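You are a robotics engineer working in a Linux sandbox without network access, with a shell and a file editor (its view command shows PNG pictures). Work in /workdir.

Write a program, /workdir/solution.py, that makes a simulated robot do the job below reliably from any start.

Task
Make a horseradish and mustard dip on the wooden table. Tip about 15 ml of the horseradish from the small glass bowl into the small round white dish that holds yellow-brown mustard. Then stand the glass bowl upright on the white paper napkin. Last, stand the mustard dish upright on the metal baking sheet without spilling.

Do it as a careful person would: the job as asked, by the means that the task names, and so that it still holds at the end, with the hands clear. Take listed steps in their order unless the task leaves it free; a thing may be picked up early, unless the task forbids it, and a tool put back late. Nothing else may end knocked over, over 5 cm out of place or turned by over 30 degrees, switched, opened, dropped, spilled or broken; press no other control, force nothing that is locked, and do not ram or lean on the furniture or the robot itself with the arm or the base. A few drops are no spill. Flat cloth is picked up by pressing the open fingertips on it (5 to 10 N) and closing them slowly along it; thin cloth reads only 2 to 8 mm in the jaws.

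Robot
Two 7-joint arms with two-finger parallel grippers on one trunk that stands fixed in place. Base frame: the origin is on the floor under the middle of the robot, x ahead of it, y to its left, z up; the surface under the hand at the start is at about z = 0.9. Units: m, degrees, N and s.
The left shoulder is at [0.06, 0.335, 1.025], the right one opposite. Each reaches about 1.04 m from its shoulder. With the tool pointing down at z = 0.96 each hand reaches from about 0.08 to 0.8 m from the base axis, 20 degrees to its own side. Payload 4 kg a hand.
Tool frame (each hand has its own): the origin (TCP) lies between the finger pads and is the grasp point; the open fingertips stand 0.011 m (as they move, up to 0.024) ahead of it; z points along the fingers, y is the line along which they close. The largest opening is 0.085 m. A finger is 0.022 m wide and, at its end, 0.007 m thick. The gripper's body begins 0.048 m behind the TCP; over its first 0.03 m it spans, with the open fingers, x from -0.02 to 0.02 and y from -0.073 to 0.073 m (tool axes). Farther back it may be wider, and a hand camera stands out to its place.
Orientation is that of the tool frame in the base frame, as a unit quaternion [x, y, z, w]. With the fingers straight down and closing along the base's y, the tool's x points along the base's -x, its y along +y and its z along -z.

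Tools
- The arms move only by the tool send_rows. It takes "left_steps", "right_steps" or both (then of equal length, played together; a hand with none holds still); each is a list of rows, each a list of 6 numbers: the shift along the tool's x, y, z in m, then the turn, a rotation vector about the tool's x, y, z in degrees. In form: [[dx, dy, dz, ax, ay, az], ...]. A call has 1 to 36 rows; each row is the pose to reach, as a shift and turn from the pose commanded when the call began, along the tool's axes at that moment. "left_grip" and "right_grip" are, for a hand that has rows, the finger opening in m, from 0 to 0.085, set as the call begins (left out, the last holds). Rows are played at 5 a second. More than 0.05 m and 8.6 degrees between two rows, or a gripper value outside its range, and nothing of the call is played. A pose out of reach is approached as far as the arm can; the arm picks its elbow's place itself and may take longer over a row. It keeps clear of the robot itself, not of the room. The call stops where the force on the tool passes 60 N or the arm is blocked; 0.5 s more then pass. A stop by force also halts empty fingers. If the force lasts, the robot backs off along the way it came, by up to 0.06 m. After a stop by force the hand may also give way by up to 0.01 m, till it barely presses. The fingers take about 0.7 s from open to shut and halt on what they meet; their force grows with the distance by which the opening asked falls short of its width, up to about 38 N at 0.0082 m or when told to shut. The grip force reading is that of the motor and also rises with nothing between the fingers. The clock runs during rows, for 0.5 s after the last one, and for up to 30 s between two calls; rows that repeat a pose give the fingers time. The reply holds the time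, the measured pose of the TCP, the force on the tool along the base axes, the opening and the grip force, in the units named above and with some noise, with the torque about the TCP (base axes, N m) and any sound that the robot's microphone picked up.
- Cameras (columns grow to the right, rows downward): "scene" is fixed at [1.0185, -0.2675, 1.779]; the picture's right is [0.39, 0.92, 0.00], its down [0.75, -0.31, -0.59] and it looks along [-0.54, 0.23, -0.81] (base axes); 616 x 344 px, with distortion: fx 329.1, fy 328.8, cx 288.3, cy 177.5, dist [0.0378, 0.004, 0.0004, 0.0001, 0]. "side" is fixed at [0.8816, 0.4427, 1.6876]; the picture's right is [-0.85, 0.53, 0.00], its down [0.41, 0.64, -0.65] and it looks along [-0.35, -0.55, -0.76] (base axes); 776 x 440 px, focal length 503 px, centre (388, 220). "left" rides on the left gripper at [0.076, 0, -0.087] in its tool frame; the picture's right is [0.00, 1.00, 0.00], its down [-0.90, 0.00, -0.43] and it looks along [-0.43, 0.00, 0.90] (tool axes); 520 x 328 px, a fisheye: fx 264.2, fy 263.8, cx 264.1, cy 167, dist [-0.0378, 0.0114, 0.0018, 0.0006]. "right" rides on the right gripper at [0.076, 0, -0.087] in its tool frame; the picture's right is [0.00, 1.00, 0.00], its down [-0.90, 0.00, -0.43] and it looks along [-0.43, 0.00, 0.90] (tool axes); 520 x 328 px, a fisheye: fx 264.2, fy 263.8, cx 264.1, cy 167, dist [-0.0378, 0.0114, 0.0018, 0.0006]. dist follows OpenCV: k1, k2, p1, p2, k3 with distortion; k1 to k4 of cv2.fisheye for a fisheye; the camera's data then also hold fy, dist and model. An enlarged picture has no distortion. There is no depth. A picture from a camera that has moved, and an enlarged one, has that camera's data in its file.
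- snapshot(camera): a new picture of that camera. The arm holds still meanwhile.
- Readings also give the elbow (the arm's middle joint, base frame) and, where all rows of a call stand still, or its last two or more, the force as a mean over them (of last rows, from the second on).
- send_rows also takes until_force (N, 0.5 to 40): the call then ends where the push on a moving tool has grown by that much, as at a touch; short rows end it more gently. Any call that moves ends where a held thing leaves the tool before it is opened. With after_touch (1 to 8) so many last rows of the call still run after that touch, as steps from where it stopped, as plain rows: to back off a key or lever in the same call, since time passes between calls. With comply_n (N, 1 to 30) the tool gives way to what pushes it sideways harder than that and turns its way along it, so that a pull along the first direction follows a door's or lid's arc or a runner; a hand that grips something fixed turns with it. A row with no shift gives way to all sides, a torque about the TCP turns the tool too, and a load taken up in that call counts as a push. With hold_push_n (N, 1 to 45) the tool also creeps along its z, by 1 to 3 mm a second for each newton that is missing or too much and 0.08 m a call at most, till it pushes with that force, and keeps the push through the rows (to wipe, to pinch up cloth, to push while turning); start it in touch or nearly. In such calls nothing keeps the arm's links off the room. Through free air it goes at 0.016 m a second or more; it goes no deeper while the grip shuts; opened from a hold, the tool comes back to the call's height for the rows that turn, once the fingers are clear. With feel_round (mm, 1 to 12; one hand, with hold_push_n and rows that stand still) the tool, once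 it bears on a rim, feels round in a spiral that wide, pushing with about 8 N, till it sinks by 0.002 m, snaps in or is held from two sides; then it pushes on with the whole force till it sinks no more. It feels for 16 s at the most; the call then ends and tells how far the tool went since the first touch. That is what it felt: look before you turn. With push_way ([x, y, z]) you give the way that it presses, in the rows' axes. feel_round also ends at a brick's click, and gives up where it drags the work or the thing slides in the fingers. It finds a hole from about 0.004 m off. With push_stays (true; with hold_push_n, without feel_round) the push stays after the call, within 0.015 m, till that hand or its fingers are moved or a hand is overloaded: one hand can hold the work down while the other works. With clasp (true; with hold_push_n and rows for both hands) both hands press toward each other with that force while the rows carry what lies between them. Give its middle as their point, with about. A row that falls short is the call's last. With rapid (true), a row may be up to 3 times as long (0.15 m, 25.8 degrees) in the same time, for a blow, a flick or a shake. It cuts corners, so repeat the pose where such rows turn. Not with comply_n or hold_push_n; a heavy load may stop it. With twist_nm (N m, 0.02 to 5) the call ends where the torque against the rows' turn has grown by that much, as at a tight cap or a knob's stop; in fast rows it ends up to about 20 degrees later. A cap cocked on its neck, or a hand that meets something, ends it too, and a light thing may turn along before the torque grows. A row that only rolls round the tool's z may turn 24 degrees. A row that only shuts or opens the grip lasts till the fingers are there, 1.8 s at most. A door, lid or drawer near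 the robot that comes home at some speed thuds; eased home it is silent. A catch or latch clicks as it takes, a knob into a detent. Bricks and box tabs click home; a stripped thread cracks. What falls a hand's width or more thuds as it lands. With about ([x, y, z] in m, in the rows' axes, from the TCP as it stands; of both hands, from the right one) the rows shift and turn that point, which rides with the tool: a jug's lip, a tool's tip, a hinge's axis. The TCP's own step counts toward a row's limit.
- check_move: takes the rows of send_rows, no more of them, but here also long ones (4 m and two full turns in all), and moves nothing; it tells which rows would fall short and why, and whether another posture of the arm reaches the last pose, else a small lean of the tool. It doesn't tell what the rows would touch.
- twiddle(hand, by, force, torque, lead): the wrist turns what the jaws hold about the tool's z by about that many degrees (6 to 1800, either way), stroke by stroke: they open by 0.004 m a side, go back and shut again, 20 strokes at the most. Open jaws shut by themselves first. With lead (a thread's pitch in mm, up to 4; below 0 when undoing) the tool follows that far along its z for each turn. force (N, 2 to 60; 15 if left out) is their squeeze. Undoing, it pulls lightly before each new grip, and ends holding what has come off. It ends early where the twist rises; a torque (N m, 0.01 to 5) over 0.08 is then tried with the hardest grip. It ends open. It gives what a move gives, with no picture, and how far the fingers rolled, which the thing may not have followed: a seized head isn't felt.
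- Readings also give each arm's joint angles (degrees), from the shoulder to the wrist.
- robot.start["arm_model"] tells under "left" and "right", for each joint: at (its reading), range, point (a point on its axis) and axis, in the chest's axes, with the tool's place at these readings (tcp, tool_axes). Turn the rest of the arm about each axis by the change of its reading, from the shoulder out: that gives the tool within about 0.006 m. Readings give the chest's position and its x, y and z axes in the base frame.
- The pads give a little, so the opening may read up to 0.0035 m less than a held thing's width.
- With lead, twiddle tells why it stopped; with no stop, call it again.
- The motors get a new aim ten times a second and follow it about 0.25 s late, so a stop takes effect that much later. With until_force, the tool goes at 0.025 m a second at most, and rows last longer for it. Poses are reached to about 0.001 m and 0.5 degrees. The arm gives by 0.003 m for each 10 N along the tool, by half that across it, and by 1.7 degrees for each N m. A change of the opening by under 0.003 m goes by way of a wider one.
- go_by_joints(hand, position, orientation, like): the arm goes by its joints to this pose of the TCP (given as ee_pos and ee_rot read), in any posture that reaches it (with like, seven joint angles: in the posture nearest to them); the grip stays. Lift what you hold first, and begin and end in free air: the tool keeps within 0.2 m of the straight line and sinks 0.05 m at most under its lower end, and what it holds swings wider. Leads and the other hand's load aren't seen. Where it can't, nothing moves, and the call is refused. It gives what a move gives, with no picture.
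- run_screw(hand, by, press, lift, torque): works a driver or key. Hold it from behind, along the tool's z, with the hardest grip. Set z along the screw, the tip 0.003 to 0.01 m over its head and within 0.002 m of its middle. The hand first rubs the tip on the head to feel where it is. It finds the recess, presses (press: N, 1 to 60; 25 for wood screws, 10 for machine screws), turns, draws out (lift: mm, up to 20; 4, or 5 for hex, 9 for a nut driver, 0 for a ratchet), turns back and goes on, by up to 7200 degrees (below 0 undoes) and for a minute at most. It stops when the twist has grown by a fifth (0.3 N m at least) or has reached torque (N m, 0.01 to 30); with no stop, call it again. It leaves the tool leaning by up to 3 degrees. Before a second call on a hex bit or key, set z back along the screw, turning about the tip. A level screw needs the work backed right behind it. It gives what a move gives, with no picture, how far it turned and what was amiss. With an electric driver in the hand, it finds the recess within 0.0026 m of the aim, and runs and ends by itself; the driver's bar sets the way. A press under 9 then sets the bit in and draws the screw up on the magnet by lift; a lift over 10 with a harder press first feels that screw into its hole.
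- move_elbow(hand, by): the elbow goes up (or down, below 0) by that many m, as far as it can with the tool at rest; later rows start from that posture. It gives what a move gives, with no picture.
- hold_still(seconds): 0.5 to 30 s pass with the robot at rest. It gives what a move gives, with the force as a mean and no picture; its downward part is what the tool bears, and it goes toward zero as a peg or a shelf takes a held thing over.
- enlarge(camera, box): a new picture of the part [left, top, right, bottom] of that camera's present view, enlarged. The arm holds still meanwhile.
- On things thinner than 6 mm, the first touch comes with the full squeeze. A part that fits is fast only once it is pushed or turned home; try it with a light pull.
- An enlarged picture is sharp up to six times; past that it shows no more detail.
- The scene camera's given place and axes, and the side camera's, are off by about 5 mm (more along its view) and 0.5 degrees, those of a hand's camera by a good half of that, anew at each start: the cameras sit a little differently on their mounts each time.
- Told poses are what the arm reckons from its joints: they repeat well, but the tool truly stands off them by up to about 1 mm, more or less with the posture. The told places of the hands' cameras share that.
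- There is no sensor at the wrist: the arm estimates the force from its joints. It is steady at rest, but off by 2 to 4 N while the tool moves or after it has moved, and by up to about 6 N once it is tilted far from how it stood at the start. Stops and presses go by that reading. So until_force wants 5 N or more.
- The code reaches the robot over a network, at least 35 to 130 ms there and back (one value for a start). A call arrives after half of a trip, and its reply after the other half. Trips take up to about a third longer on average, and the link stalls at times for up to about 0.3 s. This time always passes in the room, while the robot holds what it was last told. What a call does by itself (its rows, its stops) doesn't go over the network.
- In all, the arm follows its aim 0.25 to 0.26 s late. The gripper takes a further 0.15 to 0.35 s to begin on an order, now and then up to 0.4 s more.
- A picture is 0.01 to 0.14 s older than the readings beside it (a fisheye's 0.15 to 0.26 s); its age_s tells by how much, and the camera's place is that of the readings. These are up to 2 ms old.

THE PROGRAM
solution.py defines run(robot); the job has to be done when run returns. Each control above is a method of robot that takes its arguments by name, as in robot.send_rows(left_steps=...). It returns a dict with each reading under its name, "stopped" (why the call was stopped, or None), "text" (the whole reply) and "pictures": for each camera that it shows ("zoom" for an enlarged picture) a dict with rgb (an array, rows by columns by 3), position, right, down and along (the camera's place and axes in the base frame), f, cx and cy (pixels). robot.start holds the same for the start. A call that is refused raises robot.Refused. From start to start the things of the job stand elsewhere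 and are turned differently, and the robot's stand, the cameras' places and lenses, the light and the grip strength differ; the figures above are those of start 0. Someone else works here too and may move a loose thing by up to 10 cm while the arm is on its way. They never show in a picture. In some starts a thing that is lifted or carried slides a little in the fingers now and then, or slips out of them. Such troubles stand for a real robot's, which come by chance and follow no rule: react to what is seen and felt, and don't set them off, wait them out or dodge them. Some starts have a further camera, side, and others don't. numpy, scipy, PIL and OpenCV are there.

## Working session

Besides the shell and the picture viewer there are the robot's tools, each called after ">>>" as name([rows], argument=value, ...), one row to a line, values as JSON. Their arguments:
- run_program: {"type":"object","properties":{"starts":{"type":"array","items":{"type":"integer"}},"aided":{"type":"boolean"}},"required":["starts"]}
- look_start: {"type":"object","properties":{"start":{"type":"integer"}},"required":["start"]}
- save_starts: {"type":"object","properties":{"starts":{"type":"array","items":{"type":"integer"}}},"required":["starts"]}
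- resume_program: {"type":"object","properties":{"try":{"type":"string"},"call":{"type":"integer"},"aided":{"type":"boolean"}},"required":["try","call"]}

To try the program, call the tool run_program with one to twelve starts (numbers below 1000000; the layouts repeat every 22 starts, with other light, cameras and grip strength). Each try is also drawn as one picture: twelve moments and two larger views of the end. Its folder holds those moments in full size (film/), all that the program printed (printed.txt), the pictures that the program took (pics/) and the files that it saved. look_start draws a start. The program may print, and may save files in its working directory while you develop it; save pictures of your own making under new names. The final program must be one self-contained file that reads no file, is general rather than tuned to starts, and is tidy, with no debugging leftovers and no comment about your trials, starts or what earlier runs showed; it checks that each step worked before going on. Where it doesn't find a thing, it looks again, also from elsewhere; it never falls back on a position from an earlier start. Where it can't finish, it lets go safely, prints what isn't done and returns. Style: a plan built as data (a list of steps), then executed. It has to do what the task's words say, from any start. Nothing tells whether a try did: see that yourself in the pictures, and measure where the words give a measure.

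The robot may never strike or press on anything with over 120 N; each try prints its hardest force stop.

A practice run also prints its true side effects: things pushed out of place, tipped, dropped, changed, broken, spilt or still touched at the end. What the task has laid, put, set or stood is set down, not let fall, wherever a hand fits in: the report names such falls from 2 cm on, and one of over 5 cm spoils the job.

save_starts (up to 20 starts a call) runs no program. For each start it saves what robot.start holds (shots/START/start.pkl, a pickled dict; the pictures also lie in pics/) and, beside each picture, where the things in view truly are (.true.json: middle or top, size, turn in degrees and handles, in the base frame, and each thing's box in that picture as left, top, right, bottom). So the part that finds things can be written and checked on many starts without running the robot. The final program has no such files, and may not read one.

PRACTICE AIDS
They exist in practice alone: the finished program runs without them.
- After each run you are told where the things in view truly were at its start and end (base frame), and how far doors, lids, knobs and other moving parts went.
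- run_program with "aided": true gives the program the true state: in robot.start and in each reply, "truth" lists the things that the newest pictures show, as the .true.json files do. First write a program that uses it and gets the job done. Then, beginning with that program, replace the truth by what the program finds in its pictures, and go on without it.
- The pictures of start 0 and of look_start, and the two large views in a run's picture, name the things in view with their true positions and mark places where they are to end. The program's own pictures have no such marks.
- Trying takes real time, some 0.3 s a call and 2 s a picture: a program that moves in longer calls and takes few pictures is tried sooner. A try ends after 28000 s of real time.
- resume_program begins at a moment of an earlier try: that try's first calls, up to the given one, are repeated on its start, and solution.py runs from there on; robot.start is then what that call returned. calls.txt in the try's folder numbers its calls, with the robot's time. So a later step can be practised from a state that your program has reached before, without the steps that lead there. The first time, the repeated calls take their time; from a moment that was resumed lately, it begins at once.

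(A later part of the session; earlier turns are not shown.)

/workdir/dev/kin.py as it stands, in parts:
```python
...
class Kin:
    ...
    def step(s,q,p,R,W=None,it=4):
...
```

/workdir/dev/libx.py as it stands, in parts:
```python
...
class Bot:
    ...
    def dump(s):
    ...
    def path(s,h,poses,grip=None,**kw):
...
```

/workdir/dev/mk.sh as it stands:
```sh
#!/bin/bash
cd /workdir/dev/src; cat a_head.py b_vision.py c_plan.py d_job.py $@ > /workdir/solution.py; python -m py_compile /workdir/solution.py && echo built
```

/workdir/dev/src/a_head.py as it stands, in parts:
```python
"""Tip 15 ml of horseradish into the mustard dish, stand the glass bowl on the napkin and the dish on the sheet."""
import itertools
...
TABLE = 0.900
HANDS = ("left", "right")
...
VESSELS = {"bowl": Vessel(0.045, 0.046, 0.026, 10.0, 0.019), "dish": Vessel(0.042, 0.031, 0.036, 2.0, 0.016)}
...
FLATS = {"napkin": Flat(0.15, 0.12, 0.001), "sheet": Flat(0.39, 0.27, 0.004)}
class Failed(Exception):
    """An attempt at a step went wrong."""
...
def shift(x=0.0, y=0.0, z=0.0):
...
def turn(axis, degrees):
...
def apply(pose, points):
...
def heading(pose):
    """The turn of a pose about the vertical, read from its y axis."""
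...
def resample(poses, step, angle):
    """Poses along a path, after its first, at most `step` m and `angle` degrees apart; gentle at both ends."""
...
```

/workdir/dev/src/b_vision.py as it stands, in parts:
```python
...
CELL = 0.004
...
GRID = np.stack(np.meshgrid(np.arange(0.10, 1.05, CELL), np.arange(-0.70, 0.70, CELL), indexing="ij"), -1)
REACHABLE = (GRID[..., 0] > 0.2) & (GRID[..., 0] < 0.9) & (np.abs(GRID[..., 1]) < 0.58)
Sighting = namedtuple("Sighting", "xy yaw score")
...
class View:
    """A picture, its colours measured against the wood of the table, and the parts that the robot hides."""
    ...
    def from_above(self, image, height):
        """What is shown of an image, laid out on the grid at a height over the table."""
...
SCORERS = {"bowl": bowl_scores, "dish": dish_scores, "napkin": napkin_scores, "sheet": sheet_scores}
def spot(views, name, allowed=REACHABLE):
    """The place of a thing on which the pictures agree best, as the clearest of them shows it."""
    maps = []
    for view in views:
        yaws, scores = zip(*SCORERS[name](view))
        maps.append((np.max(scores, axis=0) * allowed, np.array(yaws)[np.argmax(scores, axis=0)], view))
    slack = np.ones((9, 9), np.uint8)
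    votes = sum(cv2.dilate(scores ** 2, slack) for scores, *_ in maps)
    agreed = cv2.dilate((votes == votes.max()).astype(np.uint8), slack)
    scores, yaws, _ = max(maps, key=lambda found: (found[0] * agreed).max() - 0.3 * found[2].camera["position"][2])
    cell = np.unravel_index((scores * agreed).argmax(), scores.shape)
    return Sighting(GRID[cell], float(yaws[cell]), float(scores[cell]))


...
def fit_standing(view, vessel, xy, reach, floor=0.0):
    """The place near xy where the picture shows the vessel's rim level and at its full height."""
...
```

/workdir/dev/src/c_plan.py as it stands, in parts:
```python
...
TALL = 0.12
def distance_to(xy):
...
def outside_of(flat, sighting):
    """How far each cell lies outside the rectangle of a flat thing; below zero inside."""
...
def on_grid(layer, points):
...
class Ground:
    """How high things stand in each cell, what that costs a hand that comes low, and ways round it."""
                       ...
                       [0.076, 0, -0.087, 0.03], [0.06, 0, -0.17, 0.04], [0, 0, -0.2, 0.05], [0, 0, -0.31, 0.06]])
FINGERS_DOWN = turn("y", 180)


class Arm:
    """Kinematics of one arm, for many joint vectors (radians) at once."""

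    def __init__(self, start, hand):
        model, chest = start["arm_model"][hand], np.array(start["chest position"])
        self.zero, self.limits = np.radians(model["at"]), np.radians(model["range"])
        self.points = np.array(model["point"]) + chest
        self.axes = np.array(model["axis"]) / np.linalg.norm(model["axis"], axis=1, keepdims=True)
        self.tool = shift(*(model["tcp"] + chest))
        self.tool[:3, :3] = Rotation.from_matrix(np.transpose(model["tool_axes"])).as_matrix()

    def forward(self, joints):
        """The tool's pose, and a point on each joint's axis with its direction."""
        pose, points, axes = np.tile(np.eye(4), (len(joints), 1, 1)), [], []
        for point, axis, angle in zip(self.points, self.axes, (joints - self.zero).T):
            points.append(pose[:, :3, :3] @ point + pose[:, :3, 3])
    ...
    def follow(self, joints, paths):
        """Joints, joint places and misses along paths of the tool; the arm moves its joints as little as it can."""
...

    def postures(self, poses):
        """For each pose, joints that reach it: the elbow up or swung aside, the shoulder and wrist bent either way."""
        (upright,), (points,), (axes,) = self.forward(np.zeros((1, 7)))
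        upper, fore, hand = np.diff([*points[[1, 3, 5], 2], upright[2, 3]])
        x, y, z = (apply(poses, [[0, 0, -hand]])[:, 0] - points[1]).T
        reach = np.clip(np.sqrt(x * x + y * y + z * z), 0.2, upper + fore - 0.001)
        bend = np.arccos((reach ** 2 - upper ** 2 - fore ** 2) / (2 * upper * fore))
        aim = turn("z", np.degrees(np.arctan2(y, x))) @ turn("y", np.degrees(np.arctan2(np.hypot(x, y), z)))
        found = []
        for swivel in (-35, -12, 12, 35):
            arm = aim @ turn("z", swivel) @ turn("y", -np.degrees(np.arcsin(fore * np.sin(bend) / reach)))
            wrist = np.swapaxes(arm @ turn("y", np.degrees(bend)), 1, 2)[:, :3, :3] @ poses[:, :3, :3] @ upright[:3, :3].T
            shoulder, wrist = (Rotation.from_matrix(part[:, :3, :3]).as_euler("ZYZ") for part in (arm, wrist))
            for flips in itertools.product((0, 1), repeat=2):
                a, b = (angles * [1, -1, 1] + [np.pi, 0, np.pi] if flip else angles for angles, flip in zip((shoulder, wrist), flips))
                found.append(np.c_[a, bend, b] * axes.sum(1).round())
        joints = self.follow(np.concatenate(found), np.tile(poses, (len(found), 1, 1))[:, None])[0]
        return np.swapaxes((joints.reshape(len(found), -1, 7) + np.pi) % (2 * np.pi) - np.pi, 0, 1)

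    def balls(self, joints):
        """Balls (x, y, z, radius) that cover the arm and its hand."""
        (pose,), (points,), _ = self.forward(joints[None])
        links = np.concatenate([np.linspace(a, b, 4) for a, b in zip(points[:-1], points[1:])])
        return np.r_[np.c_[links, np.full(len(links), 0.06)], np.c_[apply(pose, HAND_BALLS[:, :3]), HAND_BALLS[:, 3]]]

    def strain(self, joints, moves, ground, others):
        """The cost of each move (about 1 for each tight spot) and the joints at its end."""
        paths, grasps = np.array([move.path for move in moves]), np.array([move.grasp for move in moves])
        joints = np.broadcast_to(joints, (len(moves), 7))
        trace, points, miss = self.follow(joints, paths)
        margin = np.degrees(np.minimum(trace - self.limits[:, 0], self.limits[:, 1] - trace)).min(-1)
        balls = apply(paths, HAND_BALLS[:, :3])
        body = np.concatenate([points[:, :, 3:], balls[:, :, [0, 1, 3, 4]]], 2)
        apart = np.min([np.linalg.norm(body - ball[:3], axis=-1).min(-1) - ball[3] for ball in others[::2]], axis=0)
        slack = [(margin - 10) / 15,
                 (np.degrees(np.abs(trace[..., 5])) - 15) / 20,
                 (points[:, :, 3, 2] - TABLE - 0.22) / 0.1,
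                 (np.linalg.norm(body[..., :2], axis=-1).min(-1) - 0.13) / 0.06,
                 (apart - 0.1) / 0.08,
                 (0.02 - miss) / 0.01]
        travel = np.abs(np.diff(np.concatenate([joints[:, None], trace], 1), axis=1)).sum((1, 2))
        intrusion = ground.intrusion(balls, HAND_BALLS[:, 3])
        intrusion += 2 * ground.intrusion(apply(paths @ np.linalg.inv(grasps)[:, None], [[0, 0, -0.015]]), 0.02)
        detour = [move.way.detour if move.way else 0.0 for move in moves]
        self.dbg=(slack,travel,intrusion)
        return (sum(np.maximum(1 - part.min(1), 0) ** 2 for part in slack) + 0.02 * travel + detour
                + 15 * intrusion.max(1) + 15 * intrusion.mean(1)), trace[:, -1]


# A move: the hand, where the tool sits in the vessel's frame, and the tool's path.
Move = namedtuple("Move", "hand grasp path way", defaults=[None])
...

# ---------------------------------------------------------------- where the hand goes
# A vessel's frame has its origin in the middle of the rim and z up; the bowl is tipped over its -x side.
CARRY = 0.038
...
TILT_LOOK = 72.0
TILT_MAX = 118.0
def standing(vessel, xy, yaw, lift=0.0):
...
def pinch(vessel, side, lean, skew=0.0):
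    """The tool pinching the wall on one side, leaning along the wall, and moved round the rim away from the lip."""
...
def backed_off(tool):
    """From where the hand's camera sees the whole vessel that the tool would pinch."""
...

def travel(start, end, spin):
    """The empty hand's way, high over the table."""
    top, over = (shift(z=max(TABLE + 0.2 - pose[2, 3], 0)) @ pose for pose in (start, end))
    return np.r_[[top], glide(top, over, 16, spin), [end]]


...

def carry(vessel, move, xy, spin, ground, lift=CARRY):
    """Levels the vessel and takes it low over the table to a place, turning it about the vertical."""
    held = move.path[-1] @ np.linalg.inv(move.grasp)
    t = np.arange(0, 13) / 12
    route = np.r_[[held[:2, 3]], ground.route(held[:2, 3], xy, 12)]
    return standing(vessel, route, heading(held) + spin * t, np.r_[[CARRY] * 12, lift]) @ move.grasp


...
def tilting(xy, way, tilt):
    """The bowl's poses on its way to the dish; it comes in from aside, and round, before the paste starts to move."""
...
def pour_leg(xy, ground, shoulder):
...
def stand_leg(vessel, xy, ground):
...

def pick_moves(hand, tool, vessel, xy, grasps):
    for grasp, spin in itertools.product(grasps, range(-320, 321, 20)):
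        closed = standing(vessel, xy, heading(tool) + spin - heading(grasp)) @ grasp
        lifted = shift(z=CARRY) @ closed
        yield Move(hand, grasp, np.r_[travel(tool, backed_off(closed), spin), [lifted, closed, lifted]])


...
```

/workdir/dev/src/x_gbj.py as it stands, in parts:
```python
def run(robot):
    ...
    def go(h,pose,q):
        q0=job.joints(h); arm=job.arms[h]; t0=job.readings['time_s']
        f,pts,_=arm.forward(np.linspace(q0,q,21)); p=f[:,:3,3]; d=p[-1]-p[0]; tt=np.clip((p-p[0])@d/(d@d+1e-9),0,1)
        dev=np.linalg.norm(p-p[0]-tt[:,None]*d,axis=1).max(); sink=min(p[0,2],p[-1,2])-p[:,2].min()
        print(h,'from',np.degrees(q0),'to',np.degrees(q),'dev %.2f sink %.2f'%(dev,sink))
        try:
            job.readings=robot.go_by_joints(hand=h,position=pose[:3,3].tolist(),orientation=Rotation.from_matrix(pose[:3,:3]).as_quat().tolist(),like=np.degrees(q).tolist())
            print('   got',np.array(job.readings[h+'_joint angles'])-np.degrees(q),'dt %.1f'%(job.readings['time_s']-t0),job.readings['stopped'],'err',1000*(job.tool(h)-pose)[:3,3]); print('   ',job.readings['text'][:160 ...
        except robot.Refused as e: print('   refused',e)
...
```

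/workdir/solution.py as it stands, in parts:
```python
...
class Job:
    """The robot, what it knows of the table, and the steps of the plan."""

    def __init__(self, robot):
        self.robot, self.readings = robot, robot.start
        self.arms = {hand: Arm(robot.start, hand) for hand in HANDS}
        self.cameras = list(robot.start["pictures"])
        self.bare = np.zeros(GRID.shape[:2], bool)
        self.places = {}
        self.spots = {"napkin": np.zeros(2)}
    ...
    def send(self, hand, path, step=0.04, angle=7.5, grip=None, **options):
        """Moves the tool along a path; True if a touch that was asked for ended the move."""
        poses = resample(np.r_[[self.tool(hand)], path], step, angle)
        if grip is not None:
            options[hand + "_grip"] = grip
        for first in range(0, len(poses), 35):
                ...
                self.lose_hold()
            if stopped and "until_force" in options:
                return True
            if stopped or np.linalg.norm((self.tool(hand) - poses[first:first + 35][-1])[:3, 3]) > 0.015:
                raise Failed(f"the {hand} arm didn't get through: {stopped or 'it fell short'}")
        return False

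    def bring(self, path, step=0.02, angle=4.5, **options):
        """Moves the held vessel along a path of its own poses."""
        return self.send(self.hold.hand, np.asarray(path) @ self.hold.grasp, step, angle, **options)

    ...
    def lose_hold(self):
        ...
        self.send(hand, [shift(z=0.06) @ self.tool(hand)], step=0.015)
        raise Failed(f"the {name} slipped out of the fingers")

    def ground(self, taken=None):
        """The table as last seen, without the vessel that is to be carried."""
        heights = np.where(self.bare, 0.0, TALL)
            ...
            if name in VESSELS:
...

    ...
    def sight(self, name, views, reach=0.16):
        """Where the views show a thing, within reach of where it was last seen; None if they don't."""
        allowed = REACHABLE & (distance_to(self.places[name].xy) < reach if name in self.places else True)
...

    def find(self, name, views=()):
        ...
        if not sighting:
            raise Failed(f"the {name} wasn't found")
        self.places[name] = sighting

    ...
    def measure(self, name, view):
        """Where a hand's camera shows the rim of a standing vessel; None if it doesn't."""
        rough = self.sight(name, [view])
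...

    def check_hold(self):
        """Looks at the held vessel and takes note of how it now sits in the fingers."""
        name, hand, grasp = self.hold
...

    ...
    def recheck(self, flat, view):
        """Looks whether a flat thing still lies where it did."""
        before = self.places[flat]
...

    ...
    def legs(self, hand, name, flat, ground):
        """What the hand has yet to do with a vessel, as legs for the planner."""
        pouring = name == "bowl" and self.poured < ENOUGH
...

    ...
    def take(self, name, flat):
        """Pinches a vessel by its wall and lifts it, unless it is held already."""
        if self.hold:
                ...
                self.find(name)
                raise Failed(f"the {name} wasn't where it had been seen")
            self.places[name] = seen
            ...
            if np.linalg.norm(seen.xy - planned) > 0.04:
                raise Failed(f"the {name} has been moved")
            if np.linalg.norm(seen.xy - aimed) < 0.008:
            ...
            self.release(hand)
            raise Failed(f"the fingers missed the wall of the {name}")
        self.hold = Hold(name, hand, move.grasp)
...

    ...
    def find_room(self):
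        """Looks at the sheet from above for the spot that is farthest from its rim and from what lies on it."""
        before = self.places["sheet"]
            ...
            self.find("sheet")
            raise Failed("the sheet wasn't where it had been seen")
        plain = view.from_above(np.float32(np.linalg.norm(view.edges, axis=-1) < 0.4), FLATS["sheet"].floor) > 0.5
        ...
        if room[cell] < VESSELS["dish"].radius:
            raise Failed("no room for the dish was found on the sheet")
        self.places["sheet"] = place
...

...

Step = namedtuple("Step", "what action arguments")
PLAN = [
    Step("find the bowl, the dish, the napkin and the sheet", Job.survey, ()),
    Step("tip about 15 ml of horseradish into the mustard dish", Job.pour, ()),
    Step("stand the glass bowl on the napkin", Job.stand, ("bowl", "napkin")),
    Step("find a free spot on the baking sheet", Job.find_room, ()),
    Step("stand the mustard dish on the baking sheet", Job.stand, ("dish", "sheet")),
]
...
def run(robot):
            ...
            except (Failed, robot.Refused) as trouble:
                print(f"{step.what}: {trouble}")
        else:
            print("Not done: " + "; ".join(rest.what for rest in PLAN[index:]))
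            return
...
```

View /workdir/view/sheet.png

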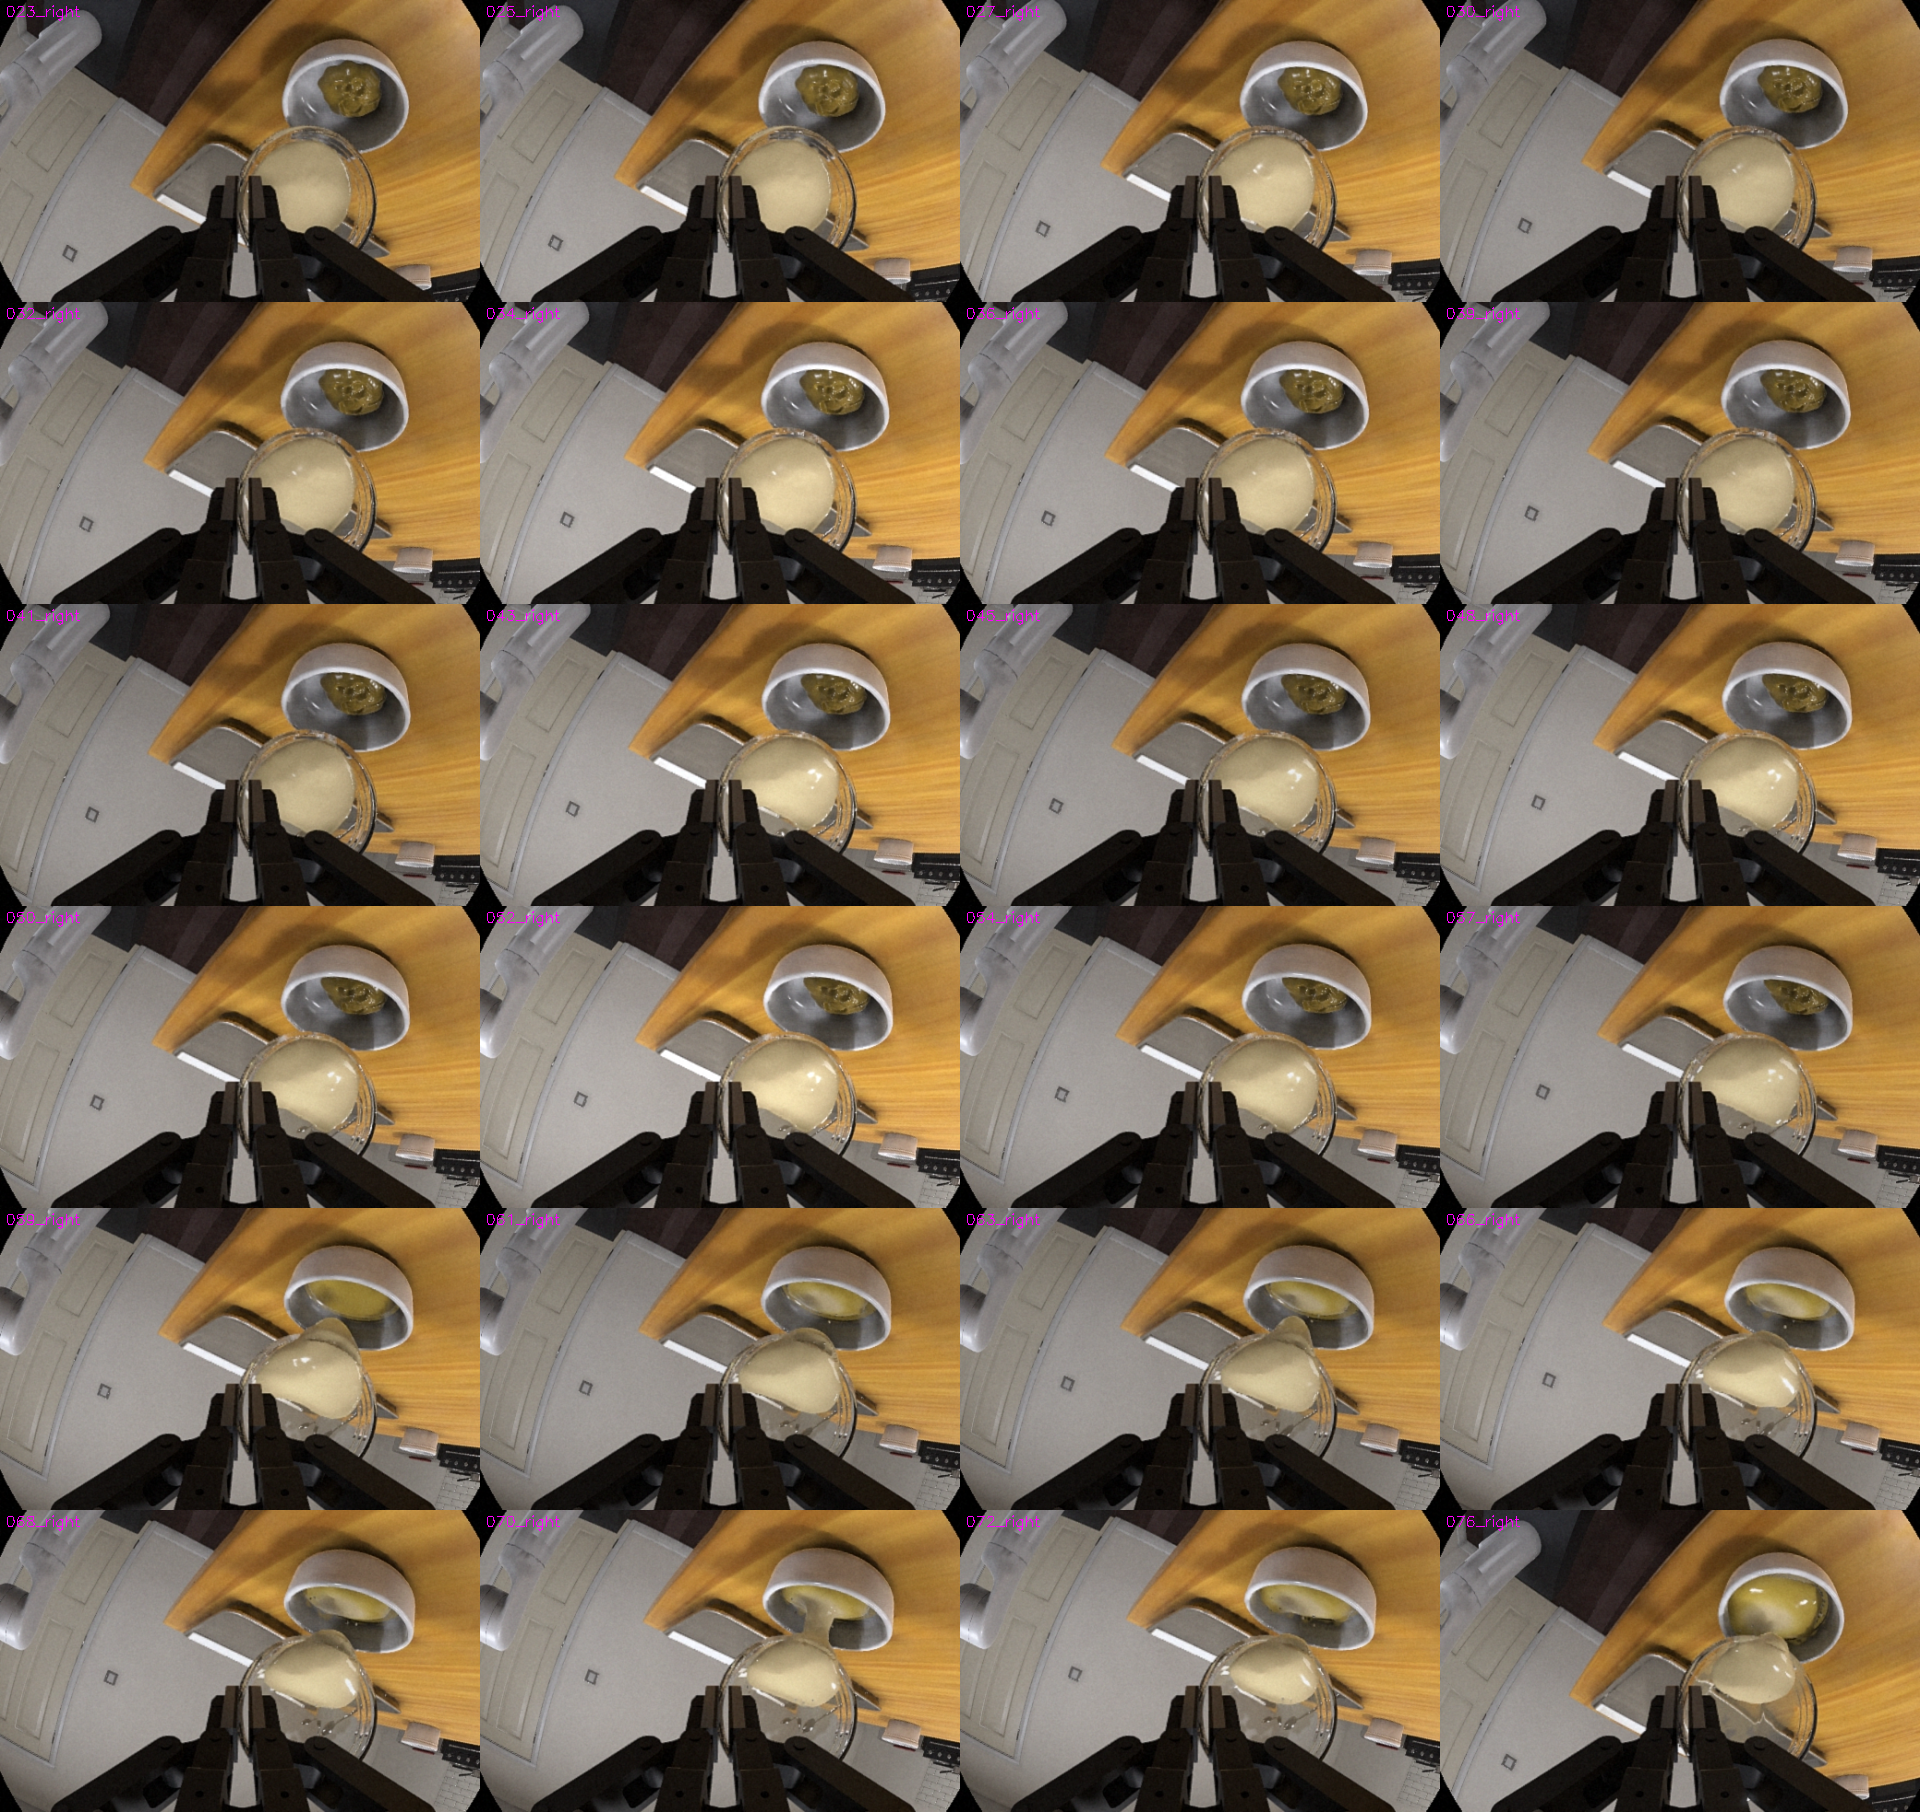

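```bash
cd /workdir/dev/src; python - <<'E'
s=open('c_plan.py').read()
a=s.index('    def postures(self, poses):'); b=s.index('    def balls(self, joints):')
s=s[:a]+'''    def raised(self, poses):
        """Poses lifted high over the table, and drawn in where the arm would not reach them up there."""
        poses = shift(z=np.maximum(TABLE + HIGH - poses[..., 2, 3], 0)) @ poses
        x, y, z = (apply(poses, [[0, 0, -self.hand]])[..., 0, :] - self.shoulder).T
        pull = np.maximum(1 - np.sqrt(np.maximum((self.upper + self.fore - 0.05) ** 2 - z * z, 0) / (x * x + y * y)), 0)
        return shift(-pull * x, -pull * y) @ poses

    def postures(self, poses):
        """For each pose, joints that reach it: the elbow swung to either side, the wrist bent either way."""
        x, y, z = (apply(poses, [[0, 0, -self.hand]])[:, 0] - self.shoulder).T
        reach = np.clip(np.sqrt(x * x + y * y + z * z), 0.2, self.upper + self.fore - 0.001)
        bend = np.arccos((reach ** 2 - self.upper ** 2 - self.fore ** 2) / (2 * self.upper * self.fore))
        aim = turn("z", np.degrees(np.arctan2(y, x))) @ turn("y", np.degrees(np.arctan2(np.hypot(x, y), z)))
        found = []
        for swivel in (-22, 22):
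            arm = aim @ turn("z", swivel) @ turn("y", -np.degrees(np.arcsin(self.fore * np.sin(bend) / reach)))
            wrist = np.linalg.inv(arm @ turn("y", np.degrees(bend))) @ poses @ self.upright.T
            shoulder, wrist = (Rotation.from_matrix(part[:, :3, :3]).as_euler("ZYZ") for part in (arm, wrist))
            shoulder = np.where(np.abs(shoulder[:, ::2]).sum(1, keepdims=True) > np.pi, flipped(shoulder), shoulder)
            found += [np.c_[shoulder, bend, angles] * self.signs for angles in (wrist, flipped(wrist))]
        joints = self.follow(np.concatenate(found), np.tile(poses, (len(found), 1, 1))[:, None])[0]
        return np.swapaxes((joints.reshape(len(found), -1, 7) + np.pi) % (2 * np.pi) - np.pi, 0, 1)

    def arrivals(self, moves):
        """The moves, begun from high up, in each posture that the arm can take there."""
        tops = self.raised(np.array([move.path[0] for move in moves]))
        return [move._replace(path=np.r_[[top], move.path], posture=posture)
                for move, top, postures in zip(moves, tops, self.postures(tops)) for posture in postures]

'''+s[b:]
s=s.replace('''        self.tool[:3, :3] = Rotation.from_matrix(np.transpose(model["tool_axes"])).as_matrix()
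''','''        self.tool[:3, :3] = Rotation.from_matrix(np.transpose(model["tool_axes"])).as_matrix()
        (self.upright,), (points,), (axes,) = self.forward(np.zeros((1, 7)))
        self.shoulder, self.signs = points[1], axes.sum(1).round()
        self.upper, self.fore, self.hand = np.diff([*points[[1, 3, 5], 2], self.upright[2, 3]])
        self.upright[:3, 3] = 0.0
''')
s=s.replace('''FINGERS_DOWN = turn("y", 180)
''','''FINGERS_DOWN = turn("y", 180)
HIGH = 0.25


def flipped(angles):
    """The other set of z, y, z angles that gives the same turn."""
    return angles * [1, -1, 1] + [np.pi, 0, np.pi]
''')
s=s.replace('''        joints = np.broadcast_to(joints, (len(moves), 7))
''','')
s=s.replace('''        self.dbg=(slack,travel,intrusion)
''','')
s=s.replace('''                 (points[:, :, 3, 2] - TABLE''','''                 (np.degrees(np.abs(trace[..., 1])) + 4) / 14,
                 (points[:, :, 3, 2] - TABLE''')
a=s.index('# A move: the hand'); b=s.index('# ---------------------------------------------------------------- where the hand goes')
s=s[:a]+'''# A move: the hand, where the tool sits in the vessel's frame, the tool's path, and the joints at its beginning.
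Move = namedtuple("Move", "hand grasp path posture way", defaults=[None, None])
Way = namedtuple("Way", "aside yaw swing detour")


def ranked(arm, joints, first, legs, ground, others, beam=36):
    """Moves out of `first`, each with the cost of the cheapest chain that goes on with a move from each leg in turn.

    A leg takes the move before it and gives the moves that can follow, all with equally long paths.
    """
    chains = [(0.03 * np.abs(move.posture - joints).sum(), move.posture, move, move) for move in first]
    for leg in (*legs, None):
        costs, ends = arm.strain(np.array([chain[1] for chain in chains]), [chain[3] for chain in chains], ground, others)
        chains = sorted(((chain[0] + cost, end, *chain[2:]) for chain, cost, end in zip(chains, costs, ends)),
                        key=lambda chain: chain[0])[:beam]
        if leg:
            chains = [(*chain[:3], move) for chain in chains for move in leg(chain[3])]
    return list({id(move): (cost, move) for cost, _, move, _ in reversed(chains)}.values())


'''+s[b:]
a=s.index('def travel(start, end, spin):'); b=s.index('def carry(')
s=s[:a]+s[b:]
a=s.index('def pick_moves(')
s=s[:a]+'''def pick_moves(hand, vessel, xy, grasps):
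    for grasp, yaw in itertools.product(grasps, range(0, 360, 20)):
        closed = standing(vessel, xy, yaw) @ grasp
        lifted = shift(z=CARRY) @ closed
        yield Move(hand, grasp, np.array([backed_off(closed), lifted, closed, lifted]))


def overhead(xy, yaw):
    """The tool's pose from which its camera takes in a baking sheet's worth of table round xy."""
    return shift(*xy, TABLE + 0.28) @ turn("z", yaw) @ shift(0.06) @ FINGERS_DOWN @ turn("y", 10)


GRASPS = {"bowl": [pinch(VESSELS["bowl"], side, 40, 20) for side in (1, -1)],
          "dish": [pinch(VESSELS["dish"], side, lean) for side in (1, -1) for lean in (0, 30)]}
PARKED = {hand: shift(0.34, side * 0.53, TABLE + HIGH) @ turn("z", side * 110) @ FINGERS_DOWN @ turn("y", 25)
          for hand, side in zip(HANDS, (1, -1))}
'''
open('c_plan.py','w').write(s)
E
cat > d_job.py <<'E'


# ---------------------------------------------------------------- the job

OPENING = 0.024
SEEN = 0.55
RIM_SEEN = 0.25
STRAIN_MAX = 25.0
CARRY_KEYS = 13
ENOUGH = 13.0

# What is held, by which hand, and the tool's pose in its frame; `bias` turns the camera's reading of that pose into it.
Hold = namedtuple("Hold", "name hand grasp bias")


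def rows_of(start, poses):
    local = np.linalg.inv(start) @ poses
    return np.c_[local[:, :3, 3], Rotation.from_matrix(local[:, :3, :3]).as_rotvec(degrees=True)].tolist()


class Job:
    """The robot, what it knows of the table, and the steps of the plan."""

    def __init__(self, robot):
        self.robot, self.readings = robot, robot.start
        self.arms = {hand: Arm(robot.start, hand) for hand in HANDS}
        self.fixed_cameras = [camera for camera in robot.start["pictures"] if camera not in HANDS]
        self.bare = np.zeros(GRID.shape[:2], bool)
        self.places = {}
        self.spots = {"napkin": np.zeros(2)}
        self.parked = {}
        self.away = set(HANDS)
        self.hold = None
        self.poured = 0.0
        self.first_views = [self.view(camera, picture) for camera, picture in robot.start["pictures"].items()]

    # ---- moving

    def tool(self, hand):
        pose = shift(*self.readings[hand + "_ee_pos"])
        pose[:3, :3] = Rotation.from_quat(self.readings[hand + "_ee_rot"]).as_matrix()
        return pose

    def joints(self, hand):
        return np.radians(self.readings[hand + "_joint angles"])

    def send(self, hand, path, step=0.04, angle=7.5, grip=None, leeway=0.012, **options):
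        """Moves the tool along a path; True if a touch that was asked for ended the move."""
        poses = resample(np.r_[[self.tool(hand)], path], step, angle)
        if grip is not None:
            options[hand + "_grip"] = grip
        for part in np.array_split(poses, len(poses) // 35 + 1):
            rows = rows_of(self.tool(hand), part)
            self.readings = self.robot.send_rows(**{hand + "_steps": rows + rows[-1:]}, **options)
            stopped = self.readings["stopped"]
            if self.hold and self.readings[self.hold.hand + "_width"] < 0.001:
                self.lose_hold()
            if stopped and "until_force" in options:
                return True
            if stopped or np.linalg.norm((self.tool(hand) - part[-1])[:3, 3]) > leeway:
                raise Failed(f"the {hand} arm didn't get through: {stopped or 'it fell short'}")
        return False

    def bring(self, path, step=0.02, angle=4.5, **options):
        """Moves the held vessel along a path of its own poses."""
        return self.send(self.hold.hand, np.asarray(path) @ self.hold.grasp, step, angle, **options)

    def grip(self, hand, opening):
        self.readings = self.robot.send_rows(**{hand + "_steps": [[0.0] * 6], hand + "_grip": opening})

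    def travel(self, moves):
        """Takes an empty hand up and, by its joints, to the beginning of the first move that it can get to."""
        for move in moves:
            hand, top = move.hand, move.path[0]
            if self.tool(hand)[2, 3] < TABLE + HIGH - 0.02:
                self.send(hand, [self.arms[hand].raised(self.tool(hand))], leeway=0.08)
            try:
                self.readings = self.robot.go_by_joints(
                    hand=hand, position=top[:3, 3].tolist(), like=np.degrees(move.posture).tolist(),
                    orientation=Rotation.from_matrix(top[:3, :3]).as_quat().tolist())
            except self.robot.Refused:
                continue
            if self.readings["stopped"]:
                raise Failed(f"the {hand} arm didn't get through: {self.readings['stopped']}")
            return move
        raise Failed("the arm found no way over the table")

    def park(self, hand):
        moves = self.arms[hand].arrivals([Move(hand, np.eye(4), PARKED[hand][None])])
        self.travel(sorted(moves, key=lambda move: np.abs(move.posture - self.joints(hand)).sum()))
        self.parked[hand] = self.joints(hand)
        self.away.discard(hand)

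    def held_pose(self):
        return self.tool(self.hold.hand) @ np.linalg.inv(self.hold.grasp)

    def lose_hold(self):
        name, hand, xy = self.hold.name, self.hold.hand, self.held_pose()[:2, 3]
        self.places[name], self.hold = Sighting(xy, 0.0, 0.0), None
        self.send(hand, [shift(z=0.06) @ self.tool(hand)], step=0.015, leeway=0.05)
        self.park(hand)
        self.find(name)
        raise Failed(f"the {name} slipped out of the fingers")

    # ---- planning

    def ground(self, taken=None):
        """The table as last seen, without the vessel that is to be carried."""
        heights = np.where(self.bare, 0.0, TALL)
        for name, place in self.places.items():
            if name in VESSELS:
                heights[distance_to(place.xy) < VESSELS[name].radius + 0.02] = 0.0
            elif name == "napkin":
                heights[outside_of(FLATS[name], place) < 0.015] = 0.0
        heights = ndimage.median_filter(heights, 3)
        if "sheet" in self.spots:
            heights[distance_to(self.goal("sheet")) < 0.07] = 0.02
        for name in VESSELS.keys() & self.places.keys() - {taken}:
            heights[distance_to(self.places[name].xy) < VESSELS[name].radius] = VESSELS[name].height + 0.02
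        return Ground(heights)

    def rank(self, options, ground):
        """First moves, the best first; `options` maps a hand to its first moves and the legs after them."""
        found = []
        for hand, (first, *legs) in options.items():
            other, = set(HANDS) - {hand}
            found += ranked(self.arms[hand], self.joints(hand), first, legs, ground, self.arms[other].balls(self.parked[other]))
        return [move for cost, move in sorted(found, key=lambda pair: pair[0]) if cost < STRAIN_MAX]

    def set_out(self, options, ground):
        """Sends the better placed hand to the beginning of its best move, with the other hand out of the way."""
        moves = self.rank({hand: [self.arms[hand].arrivals(list(first)), *legs] for hand, (first, *legs) in options.items()}, ground)
        if not moves:
            raise Failed("no arm can reach it")
        hand = moves[0].hand
        for other in self.away - {hand}:
            self.park(other)
        self.away.add(hand)
        return self.travel([move for move in moves if move.hand == hand])

    def goal(self, flat):
        place = self.places[flat]
        return place.xy + turn("z", place.yaw)[:2, :2] @ self.spots[flat]

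    def legs(self, hand, name, flat, ground):
        """What the hand has yet to do with a vessel, as legs for the planner."""
        pouring = name == "bowl" and self.poured < ENOUGH
        pour = [pour_leg(self.places["dish"].xy, ground, self.arms[hand].shoulder[:2])] if pouring else []
        return pour + [stand_leg(VESSELS[name], self.goal(flat), ground)]

    def carry_on(self, flat):
        """Carries the held vessel to where its next leg takes it, by the best way that the arm can follow."""
        name, hand, grasp, _ = self.hold
        ground = self.ground(name)
        leg, *legs = self.legs(hand, name, flat, ground)
        for move in self.rank({hand: [leg(Move(hand, grasp, self.tool(hand)[None], self.joints(hand))), *legs]}, ground)[:12]:
            if "fall short" not in self.robot.check_move(**{hand + "_steps": rows_of(self.tool(hand), move.path)})["text"]:
                self.send(hand, move.path[:CARRY_KEYS], 0.02, 4.5)
                return move
        self.put_aside()
        raise Failed(f"the arm can't take the {name} there as it is held")

    # ---- looking

    def view(self, camera, picture, masked=None):
        hidden = [self.arms[hand].balls(self.joints(hand)) for hand in HANDS if hand != camera]
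        if self.hold:
            hidden.append([[*apply(self.held_pose(), [[0, 0, -0.02]])[0], 0.043]])
        if masked:
            hidden.append([[*self.places[masked].xy, TABLE + VESSELS[masked].height / 2, VESSELS[masked].radius]])
        view = View(picture, np.concatenate(hidden))
        self.bare |= view.from_above(np.float32((view.pale < 0.57) & (np.abs(view.tint) < 0.1)), 0.0) > 0.7
        return view

    def look(self, camera, masked=None):
        return self.view(camera, self.robot.snapshot(camera=camera)["pictures"][camera], masked)

    def look_round(self, masked=None):
        return [self.look(camera, masked) for camera in self.fixed_cameras]

    def sight(self, name, views, reach=0.16):
        """Where the views show a thing, within reach of where it was last seen; None if they don't."""
        allowed = REACHABLE & (distance_to(self.places[name].xy) < reach if name in self.places else True)
        sighting = spot(views, name, allowed)
        return sighting if sighting.score > SEEN else None

    def find(self, name, views=()):
        """Finds a thing with the fixed cameras, and if need be with a hand's from over several parts of the table."""
        sighting = self.sight(name, views or self.look_round())
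        last = [self.places[name].xy] if name in self.places else []
        for xy in last + list(itertools.product((0.4, 0.62), (0.0, 0.3, -0.3))):
            if sighting or self.hold:
                break
            hand = self.visit(xy, range(0, 360, 45))
            sighting = self.sight(name, [self.look(hand), *self.look_round()], reach=1.0)
        if not sighting:
            raise Failed(f"the {name} wasn't found")
        self.places[name] = sighting

    def visit(self, xy, yaws):
        poses = [overhead(xy, yaw)[None] for yaw in yaws]
        return self.set_out({hand: [[Move(hand, np.eye(4), pose) for pose in poses]] for hand in HANDS}, self.ground()).hand

    def measure(self, name, view, floor=0.0):
        """Where a hand's camera shows the rim of a standing vessel; None if it doesn't."""
        rough = self.sight(name, [view])
        fits = [fit_standing(view, VESSELS[name], self.places[name].xy, 0.045, floor)]
        fits += [fit_standing(view, VESSELS[name], rough.xy, 0.024, floor)] if rough else []
        best = max(fits, key=lambda fit: fit.score)
        return best if best.score > RIM_SEEN else None

    def check_hold(self):
        """Looks at the held vessel and takes note of how it now sits in the fingers."""
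        name, hand, grasp, bias = self.hold
        view = self.look(hand)
        seen, match = fit_held(view, VESSELS[name], self.tool(hand), grasp if bias is None else np.linalg.inv(bias) @ grasp)
        if bias is None:
            self.hold = self.hold._replace(bias=grasp @ np.linalg.inv(seen))
        elif match > RIM_SEEN:
            self.hold = self.hold._replace(grasp=bias @ seen)
        return view

    def recheck(self, flat, view, masked=None):
        """Looks whether a flat thing still lies where it did."""
        before = self.places[flat]
        now = self.sight(flat, [view])
        if not now:
            now = self.sight(flat, self.look_round(masked))
            if not now or np.linalg.norm(now.xy - before.xy) < 0.03:
                return
        self.places[flat] = now._replace(yaw=before.yaw + (now.yaw - before.yaw + 90) % 180 - 90)

    # ---- handling

    def take(self, name, flat):
        """Pinches a vessel by its wall and lifts it, unless it is held already."""
        if self.hold:
            return
        vessel, ground, planned = VESSELS[name], self.ground(name), self.places[name].xy
        move = self.set_out({hand: [pick_moves(hand, vessel, planned, GRASPS[name]), *self.legs(hand, name, flat, ground)]
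                             for hand in HANDS}, ground)
        hand, yaw = move.hand, heading(move.path[-1] @ np.linalg.inv(move.grasp))
        closed = standing(vessel, planned, yaw) @ move.grasp
        for stop in (backed_off, backed_off, lambda pose: shift(z=0.04) @ pose):
            self.send(hand, [stop(closed)], step=0.03, grip=OPENING)
            seen = self.measure(name, self.look(hand))
            if not seen:
                self.park(hand)
                self.find(name)
                raise Failed(f"the {name} wasn't where it had been seen")
            self.places[name] = seen
            closed = standing(vessel, seen.xy, yaw) @ move.grasp
            if np.linalg.norm(seen.xy - planned) > 0.04:
                raise Failed(f"the {name} has been moved")
        self.send(hand, [shift(z=0.04) @ closed, shift(z=vessel.depth + 0.008) @ closed], step=0.02)
        touched = self.send(hand, [closed], step=0.004, until_force=9)
        if not touched or self.tool(hand)[2, 3] < closed[2, 3] + 0.003:
            self.grip(hand, 0.0)
        if not 0.002 < self.readings[hand + "_width"] < 0.012:
            self.release(hand)
            raise Failed(f"the fingers missed the wall of the {name}")
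        self.hold = Hold(name, hand, move.grasp, None)
        self.check_hold()
        self.bring([shift(z=CARRY) @ self.held_pose()], step=0.008)
        self.check_hold()

    def release(self, hand):
        self.hold = None
        self.grip(hand, OPENING)
        tool = self.tool(hand)
        self.send(hand, [shift(z=0.035) @ tool], step=0.01)
        self.send(hand, [backed_off(tool)], leeway=0.05)

    def set_down(self, floor):
        """Lowers the held vessel, level, until it stands, and lets go."""
        name, hand, xy, yaw = self.hold.name, self.hold.hand, self.held_pose()[:2, 3], heading(self.held_pose())
        self.bring([standing(VESSELS[name], xy, yaw, floor + 0.010)], step=0.008)
        for force in (5, 8):
            self.bring([standing(VESSELS[name], xy, yaw, floor - 0.008)], step=0.0012, until_force=force)
            if self.held_pose()[2, 3] < TABLE + VESSELS[name].height + floor + 0.004:
                break
        self.places[name] = Sighting(xy, 0.0, 0.0)
        self.release(hand)

    def put_aside(self):
        """Stands the held vessel on the nearest free bit of table."""
        vessel, held = VESSELS[self.hold.name], self.held_pose()
        room = ndimage.distance_transform_edt(self.ground(self.hold.name).heights < 0.02) * CELL
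        xy = GRID[np.unravel_index(np.where(room > 0.03, distance_to(held[:2, 3]), 1.0).argmin(), room.shape)]
        self.bring([standing(vessel, held[:2, 3], heading(held), CARRY), standing(vessel, xy, heading(held), CARRY)], leeway=0.05)
        self.set_down(0.0)

    # ---- the steps of the plan

    def survey(self):
        for hand in HANDS:
            self.park(hand)
        views, self.first_views = self.first_views + self.look_round(), []
        for name in SCORERS:
            self.find(name, views)

    def pour(self):
        self.take("bowl", "napkin")
        way = self.carry_on("napkin").way
        self.check_hold()
        xy = self.places["dish"].xy
        self.bring(tilting(xy, way, np.linspace(0, TILT_LOOK, 13)))
        xy = self.aim(self.check_hold())
        tilt = TILT_LOOK
        while tilt < TILT_MAX and self.poured < ENOUGH:
            tilt += 4 if tilt < 84 else 1
            self.bring([tilting(xy, way, tilt)], angle=1.0)
            self.poured = self.gauge(self.check_hold(), tilt)
        self.bring(tilting(xy, way, np.linspace(tilt, TILT_LOOK, 6)), angle=7)
        self.readings = self.robot.hold_still(seconds=2)
        self.check_hold()
        self.bring(tilting(xy, way, np.linspace(TILT_LOOK, 0, 13)))
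        self.check_hold()

    def aim(self, view):
        seen = self.measure("dish", view)
        if seen:
            self.places["dish"] = seen
        return self.places["dish"].xy

    def gauge(self, view, tilt):
        return 15.0 if tilt >= 100 else 0.0

    def find_room(self):
        """Looks at the sheet from above for the spot that is farthest from its rim and from what lies on it."""
        before = self.places["sheet"]
        view = self.look(self.visit(before.xy, (before.yaw - 90, before.yaw + 90)))
        place = self.sight("sheet", [view])
        if not place or np.linalg.norm(place.xy - before.xy) > 0.04:
            self.find("sheet")
            raise Failed("the sheet wasn't where it had been seen")
        plain = view.from_above(np.float32(np.linalg.norm(view.edges, axis=-1) < 0.4), FLATS["sheet"].floor) > 0.5
        room = ndimage.distance_transform_edt(plain & (outside_of(FLATS["sheet"], place) < -0.015)) * CELL
        cell = np.unravel_index((room - 0.02 * GRID[..., 0]).argmax(), room.shape)
        if room[cell] < VESSELS["dish"].radius:
            raise Failed("no room for the dish was found on the sheet")
        self.places["sheet"] = place
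        self.spots["sheet"] = (GRID[cell] - place.xy) @ turn("z", place.yaw)[:2, :2]

    def stand(self, name, flat):
        self.take(name, flat)
        for _ in range(4):
            goal = self.goal(flat)
            hand = self.carry_on(flat).hand
            self.recheck(flat, self.check_hold())
            if np.linalg.norm(self.goal(flat) - goal) < 0.015:
                break
        self.set_down(FLATS[flat].floor)
        seen = self.measure(name, self.look(hand), FLATS[flat].floor)
        if not seen:
            raise Failed(f"the {name} isn't standing where it was put")
        self.places[name] = seen
        self.recheck(flat, self.look(hand, masked=name), masked=name)
        if on_grid(outside_of(FLATS[flat], self.places[flat]), seen.xy[None])[0] > -VESSELS[name].foot:
            raise Failed(f"the {name} isn't all on the {flat}")

    def withdraw(self):
        if self.hold:
            self.put_aside()
        for hand in sorted(self.away):
            self.park(hand)


Step = namedtuple("Step", "what action arguments")
PLAN = [
    Step("find the bowl, the dish, the napkin and the sheet", Job.survey, ()),
    Step("tip about 15 ml of horseradish into the mustard dish", Job.pour, ()),
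    Step("stand the glass bowl on the napkin", Job.stand, ("bowl", "napkin")),
    Step("find a free spot on the baking sheet", Job.find_room, ()),
    Step("stand the mustard dish on the baking sheet", Job.stand, ("dish", "sheet")),
]
LAST = Step("let go and take the hands away", Job.withdraw, ())
ATTEMPTS = 6


def carry_out(job, step):
    """Tries a step until it has worked; False if it never does."""
    for _ in range(ATTEMPTS):
        try:
            step.action(job, *step.arguments)
            return True
        except (Failed, job.robot.Refused) as trouble:
            print(f"{step.what}: {trouble}")
    return False


def run(robot):
    job = Job(robot)
    undone = list(itertools.dropwhile(lambda step: carry_out(job, step), PLAN))
    if not carry_out(job, LAST):
        undone.append(LAST)
    if undone:
        print("Not done: " + "; ".join(step.what for step in undone))
E
cat > x_dev.py <<'E'

# ================= development harness
import pickle, time, traceback, inspect
_LOG = []
_NM = {'bowl': 'small glass bowl', 'dish': 'mustard dish', 'napkin': 'paper napkin', 'sheet': 'baking sheet'}
_TRUE = {}
np.set_printoptions(precision=4, suppress=True, linewidth=200)
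def _truth(rep):
    t = rep.get('truth')
    if isinstance(t, dict): t = t.get('things', t)
    out = {}
    for x in t or []:
        for k, v in _NM.items():
            if x['name'] == v and 'centre' in x: out[k] = x
    _TRUE.update(out)
    return out
def _look(self, camera, masked=None):
    rep = self.robot.snapshot(camera=camera); t = _truth(rep)
    who = [f.function for f in inspect.stack(0)[1:5]]
    _LOG.append(dict(cam=camera, pic=rep['pictures'][camera], truth=t, read={k: v for k, v in self.readings.items() if k not in ('pictures', 'truth', 'text', 'arm_model')}, hold=tuple(self.hold) if self.hold else None, who=who,
                     places={k: tuple(v) for k, v in self.places.items()}, poured=self.poured))
    return self.view(camera, rep['pictures'][camera], masked)
Job.look = _look
_check_hold = Job.check_hold
def _ch(self):
    before = self.held_pose(); g0 = self.hold.grasp; v = _check_hold(self); x = _LOG[-1]['truth'].get(self.hold.name); P = self.held_pose(); _LOG[-1]['after'] = tuple(self.hold)
    d = np.linalg.inv(before) @ P; mid = [[0, 0, -VESSELS[self.hold.name].height / 2]]
    s = '   [%d] hold t%.0f w%.4f match %.2f change %s %.0f deg, tilt %.0f' % (len(_LOG) - 1, self.readings['time_s'], self.readings[self.hold.hand + '_width'], _M[0], (1000 * (apply(d, mid)[0] - mid[0])).round(), np.degrees(Rotation.from_matrix(d[:3, :3]).magnitude()), np.degrees(np.arccos(min(1, P[2, 2]))))
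    if x: s += ' true %s  true-believed %s' % (x['tilt'], (1000 * P[:3, :3].T @ (np.array(x['centre']) - apply(P, mid)[0])).round())
    print(s); return v
Job.check_hold = _ch
def _err(name, s):
    if s is None: return 'None'
    return 'xy %s yaw %.0f score %.2f' % (s.xy, s.yaw, s.score) + (' err %s' % (1000 * (s.xy - _TRUE[name]['centre'][:2])).round() if name in _TRUE else '')
def _wrap(fn, show):
    old = getattr(Job, fn)
    def new(self, *a, **k):
        t = time.process_time(); r = old(self, *a, **k); print('  t%.0f %s' % (self.readings['time_s'], fn), show(self, r, *a), '(%.1fs)' % (time.process_time() - t)); return r
    setattr(Job, fn, new)
_wrap('sight', lambda s, r, n, v, *a: n + ' x%d ' % len(v) + _err(n, r))
_wrap('measure', lambda s, r, n, v, *a: n + ' ' + _err(n, r))
_wrap('rank', lambda s, r, *a: 'cost %s n %d' % (_COST[-len(a[0]):], len(r)))
_wrap('travel', lambda s, r, *a: '%s side %d %s' % (r.hand, np.sign(r.grasp[1, 3]), s.readings[r.hand + '_joint angles']))
def _co(s, r, *a):
    q = np.degrees(s.arms[r.hand].follow(r.posture[None], r.path[None, :CARRY_KEYS])[0][0, -1])
    return '%s joints %s off %s' % (r.way and (r.way.aside, round(r.way.yaw), r.way.swing), s.readings[r.hand + '_joint angles'], (s.readings[r.hand + '_joint angles'] - q).round())
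_wrap('carry_on', _co)
_wrap('set_down', lambda s, r, *a: '')
_COST = []; _M = [0]
_ranked = ranked
def ranked(*a, **k):
    r = _ranked(*a, **k); _COST.append(round(float(min(c for c, _ in r)), 2)); return r
_fit_held = fit_held
def fit_held(*a):
    g, _M[0] = _fit_held(*a); return g, _M[0]
_send = Job.send
def _send2(self, hand, path, *a, **k):
    r = _send(self, hand, path, *a, **k)
    if 'until_force' in k: print('   guarded', r, 'dz %.4f' % (self.tool(hand)[2, 3] - path[-1][2, 3]), self.readings[hand + '_ft_force'])
    q = self.joints(hand); L = self.arms[hand].limits; m = np.degrees(np.minimum(q - L[:, 0], L[:, 1] - q))
    if m.min() < 8: print('   near limit', self.readings[hand + '_joint angles'])
    return r
Job.send = _send2
_run = run
def run(robot):
    _truth(robot.start)
    cm = robot.check_move
    def check(**k):
        r = cm(**k)
        if 'short' in r['text']: print('   check:', r['text'][:250])
        return r
    try: robot.check_move = check
    except Exception: pass
    try: _run(robot)
    except Exception: traceback.print_exc(file=__import__('sys').stdout)
    pickle.dump(_LOG, open('log.pkl', 'wb'))
E
cd ..; ./mk.sh x_dev.py
```

```text
built
```

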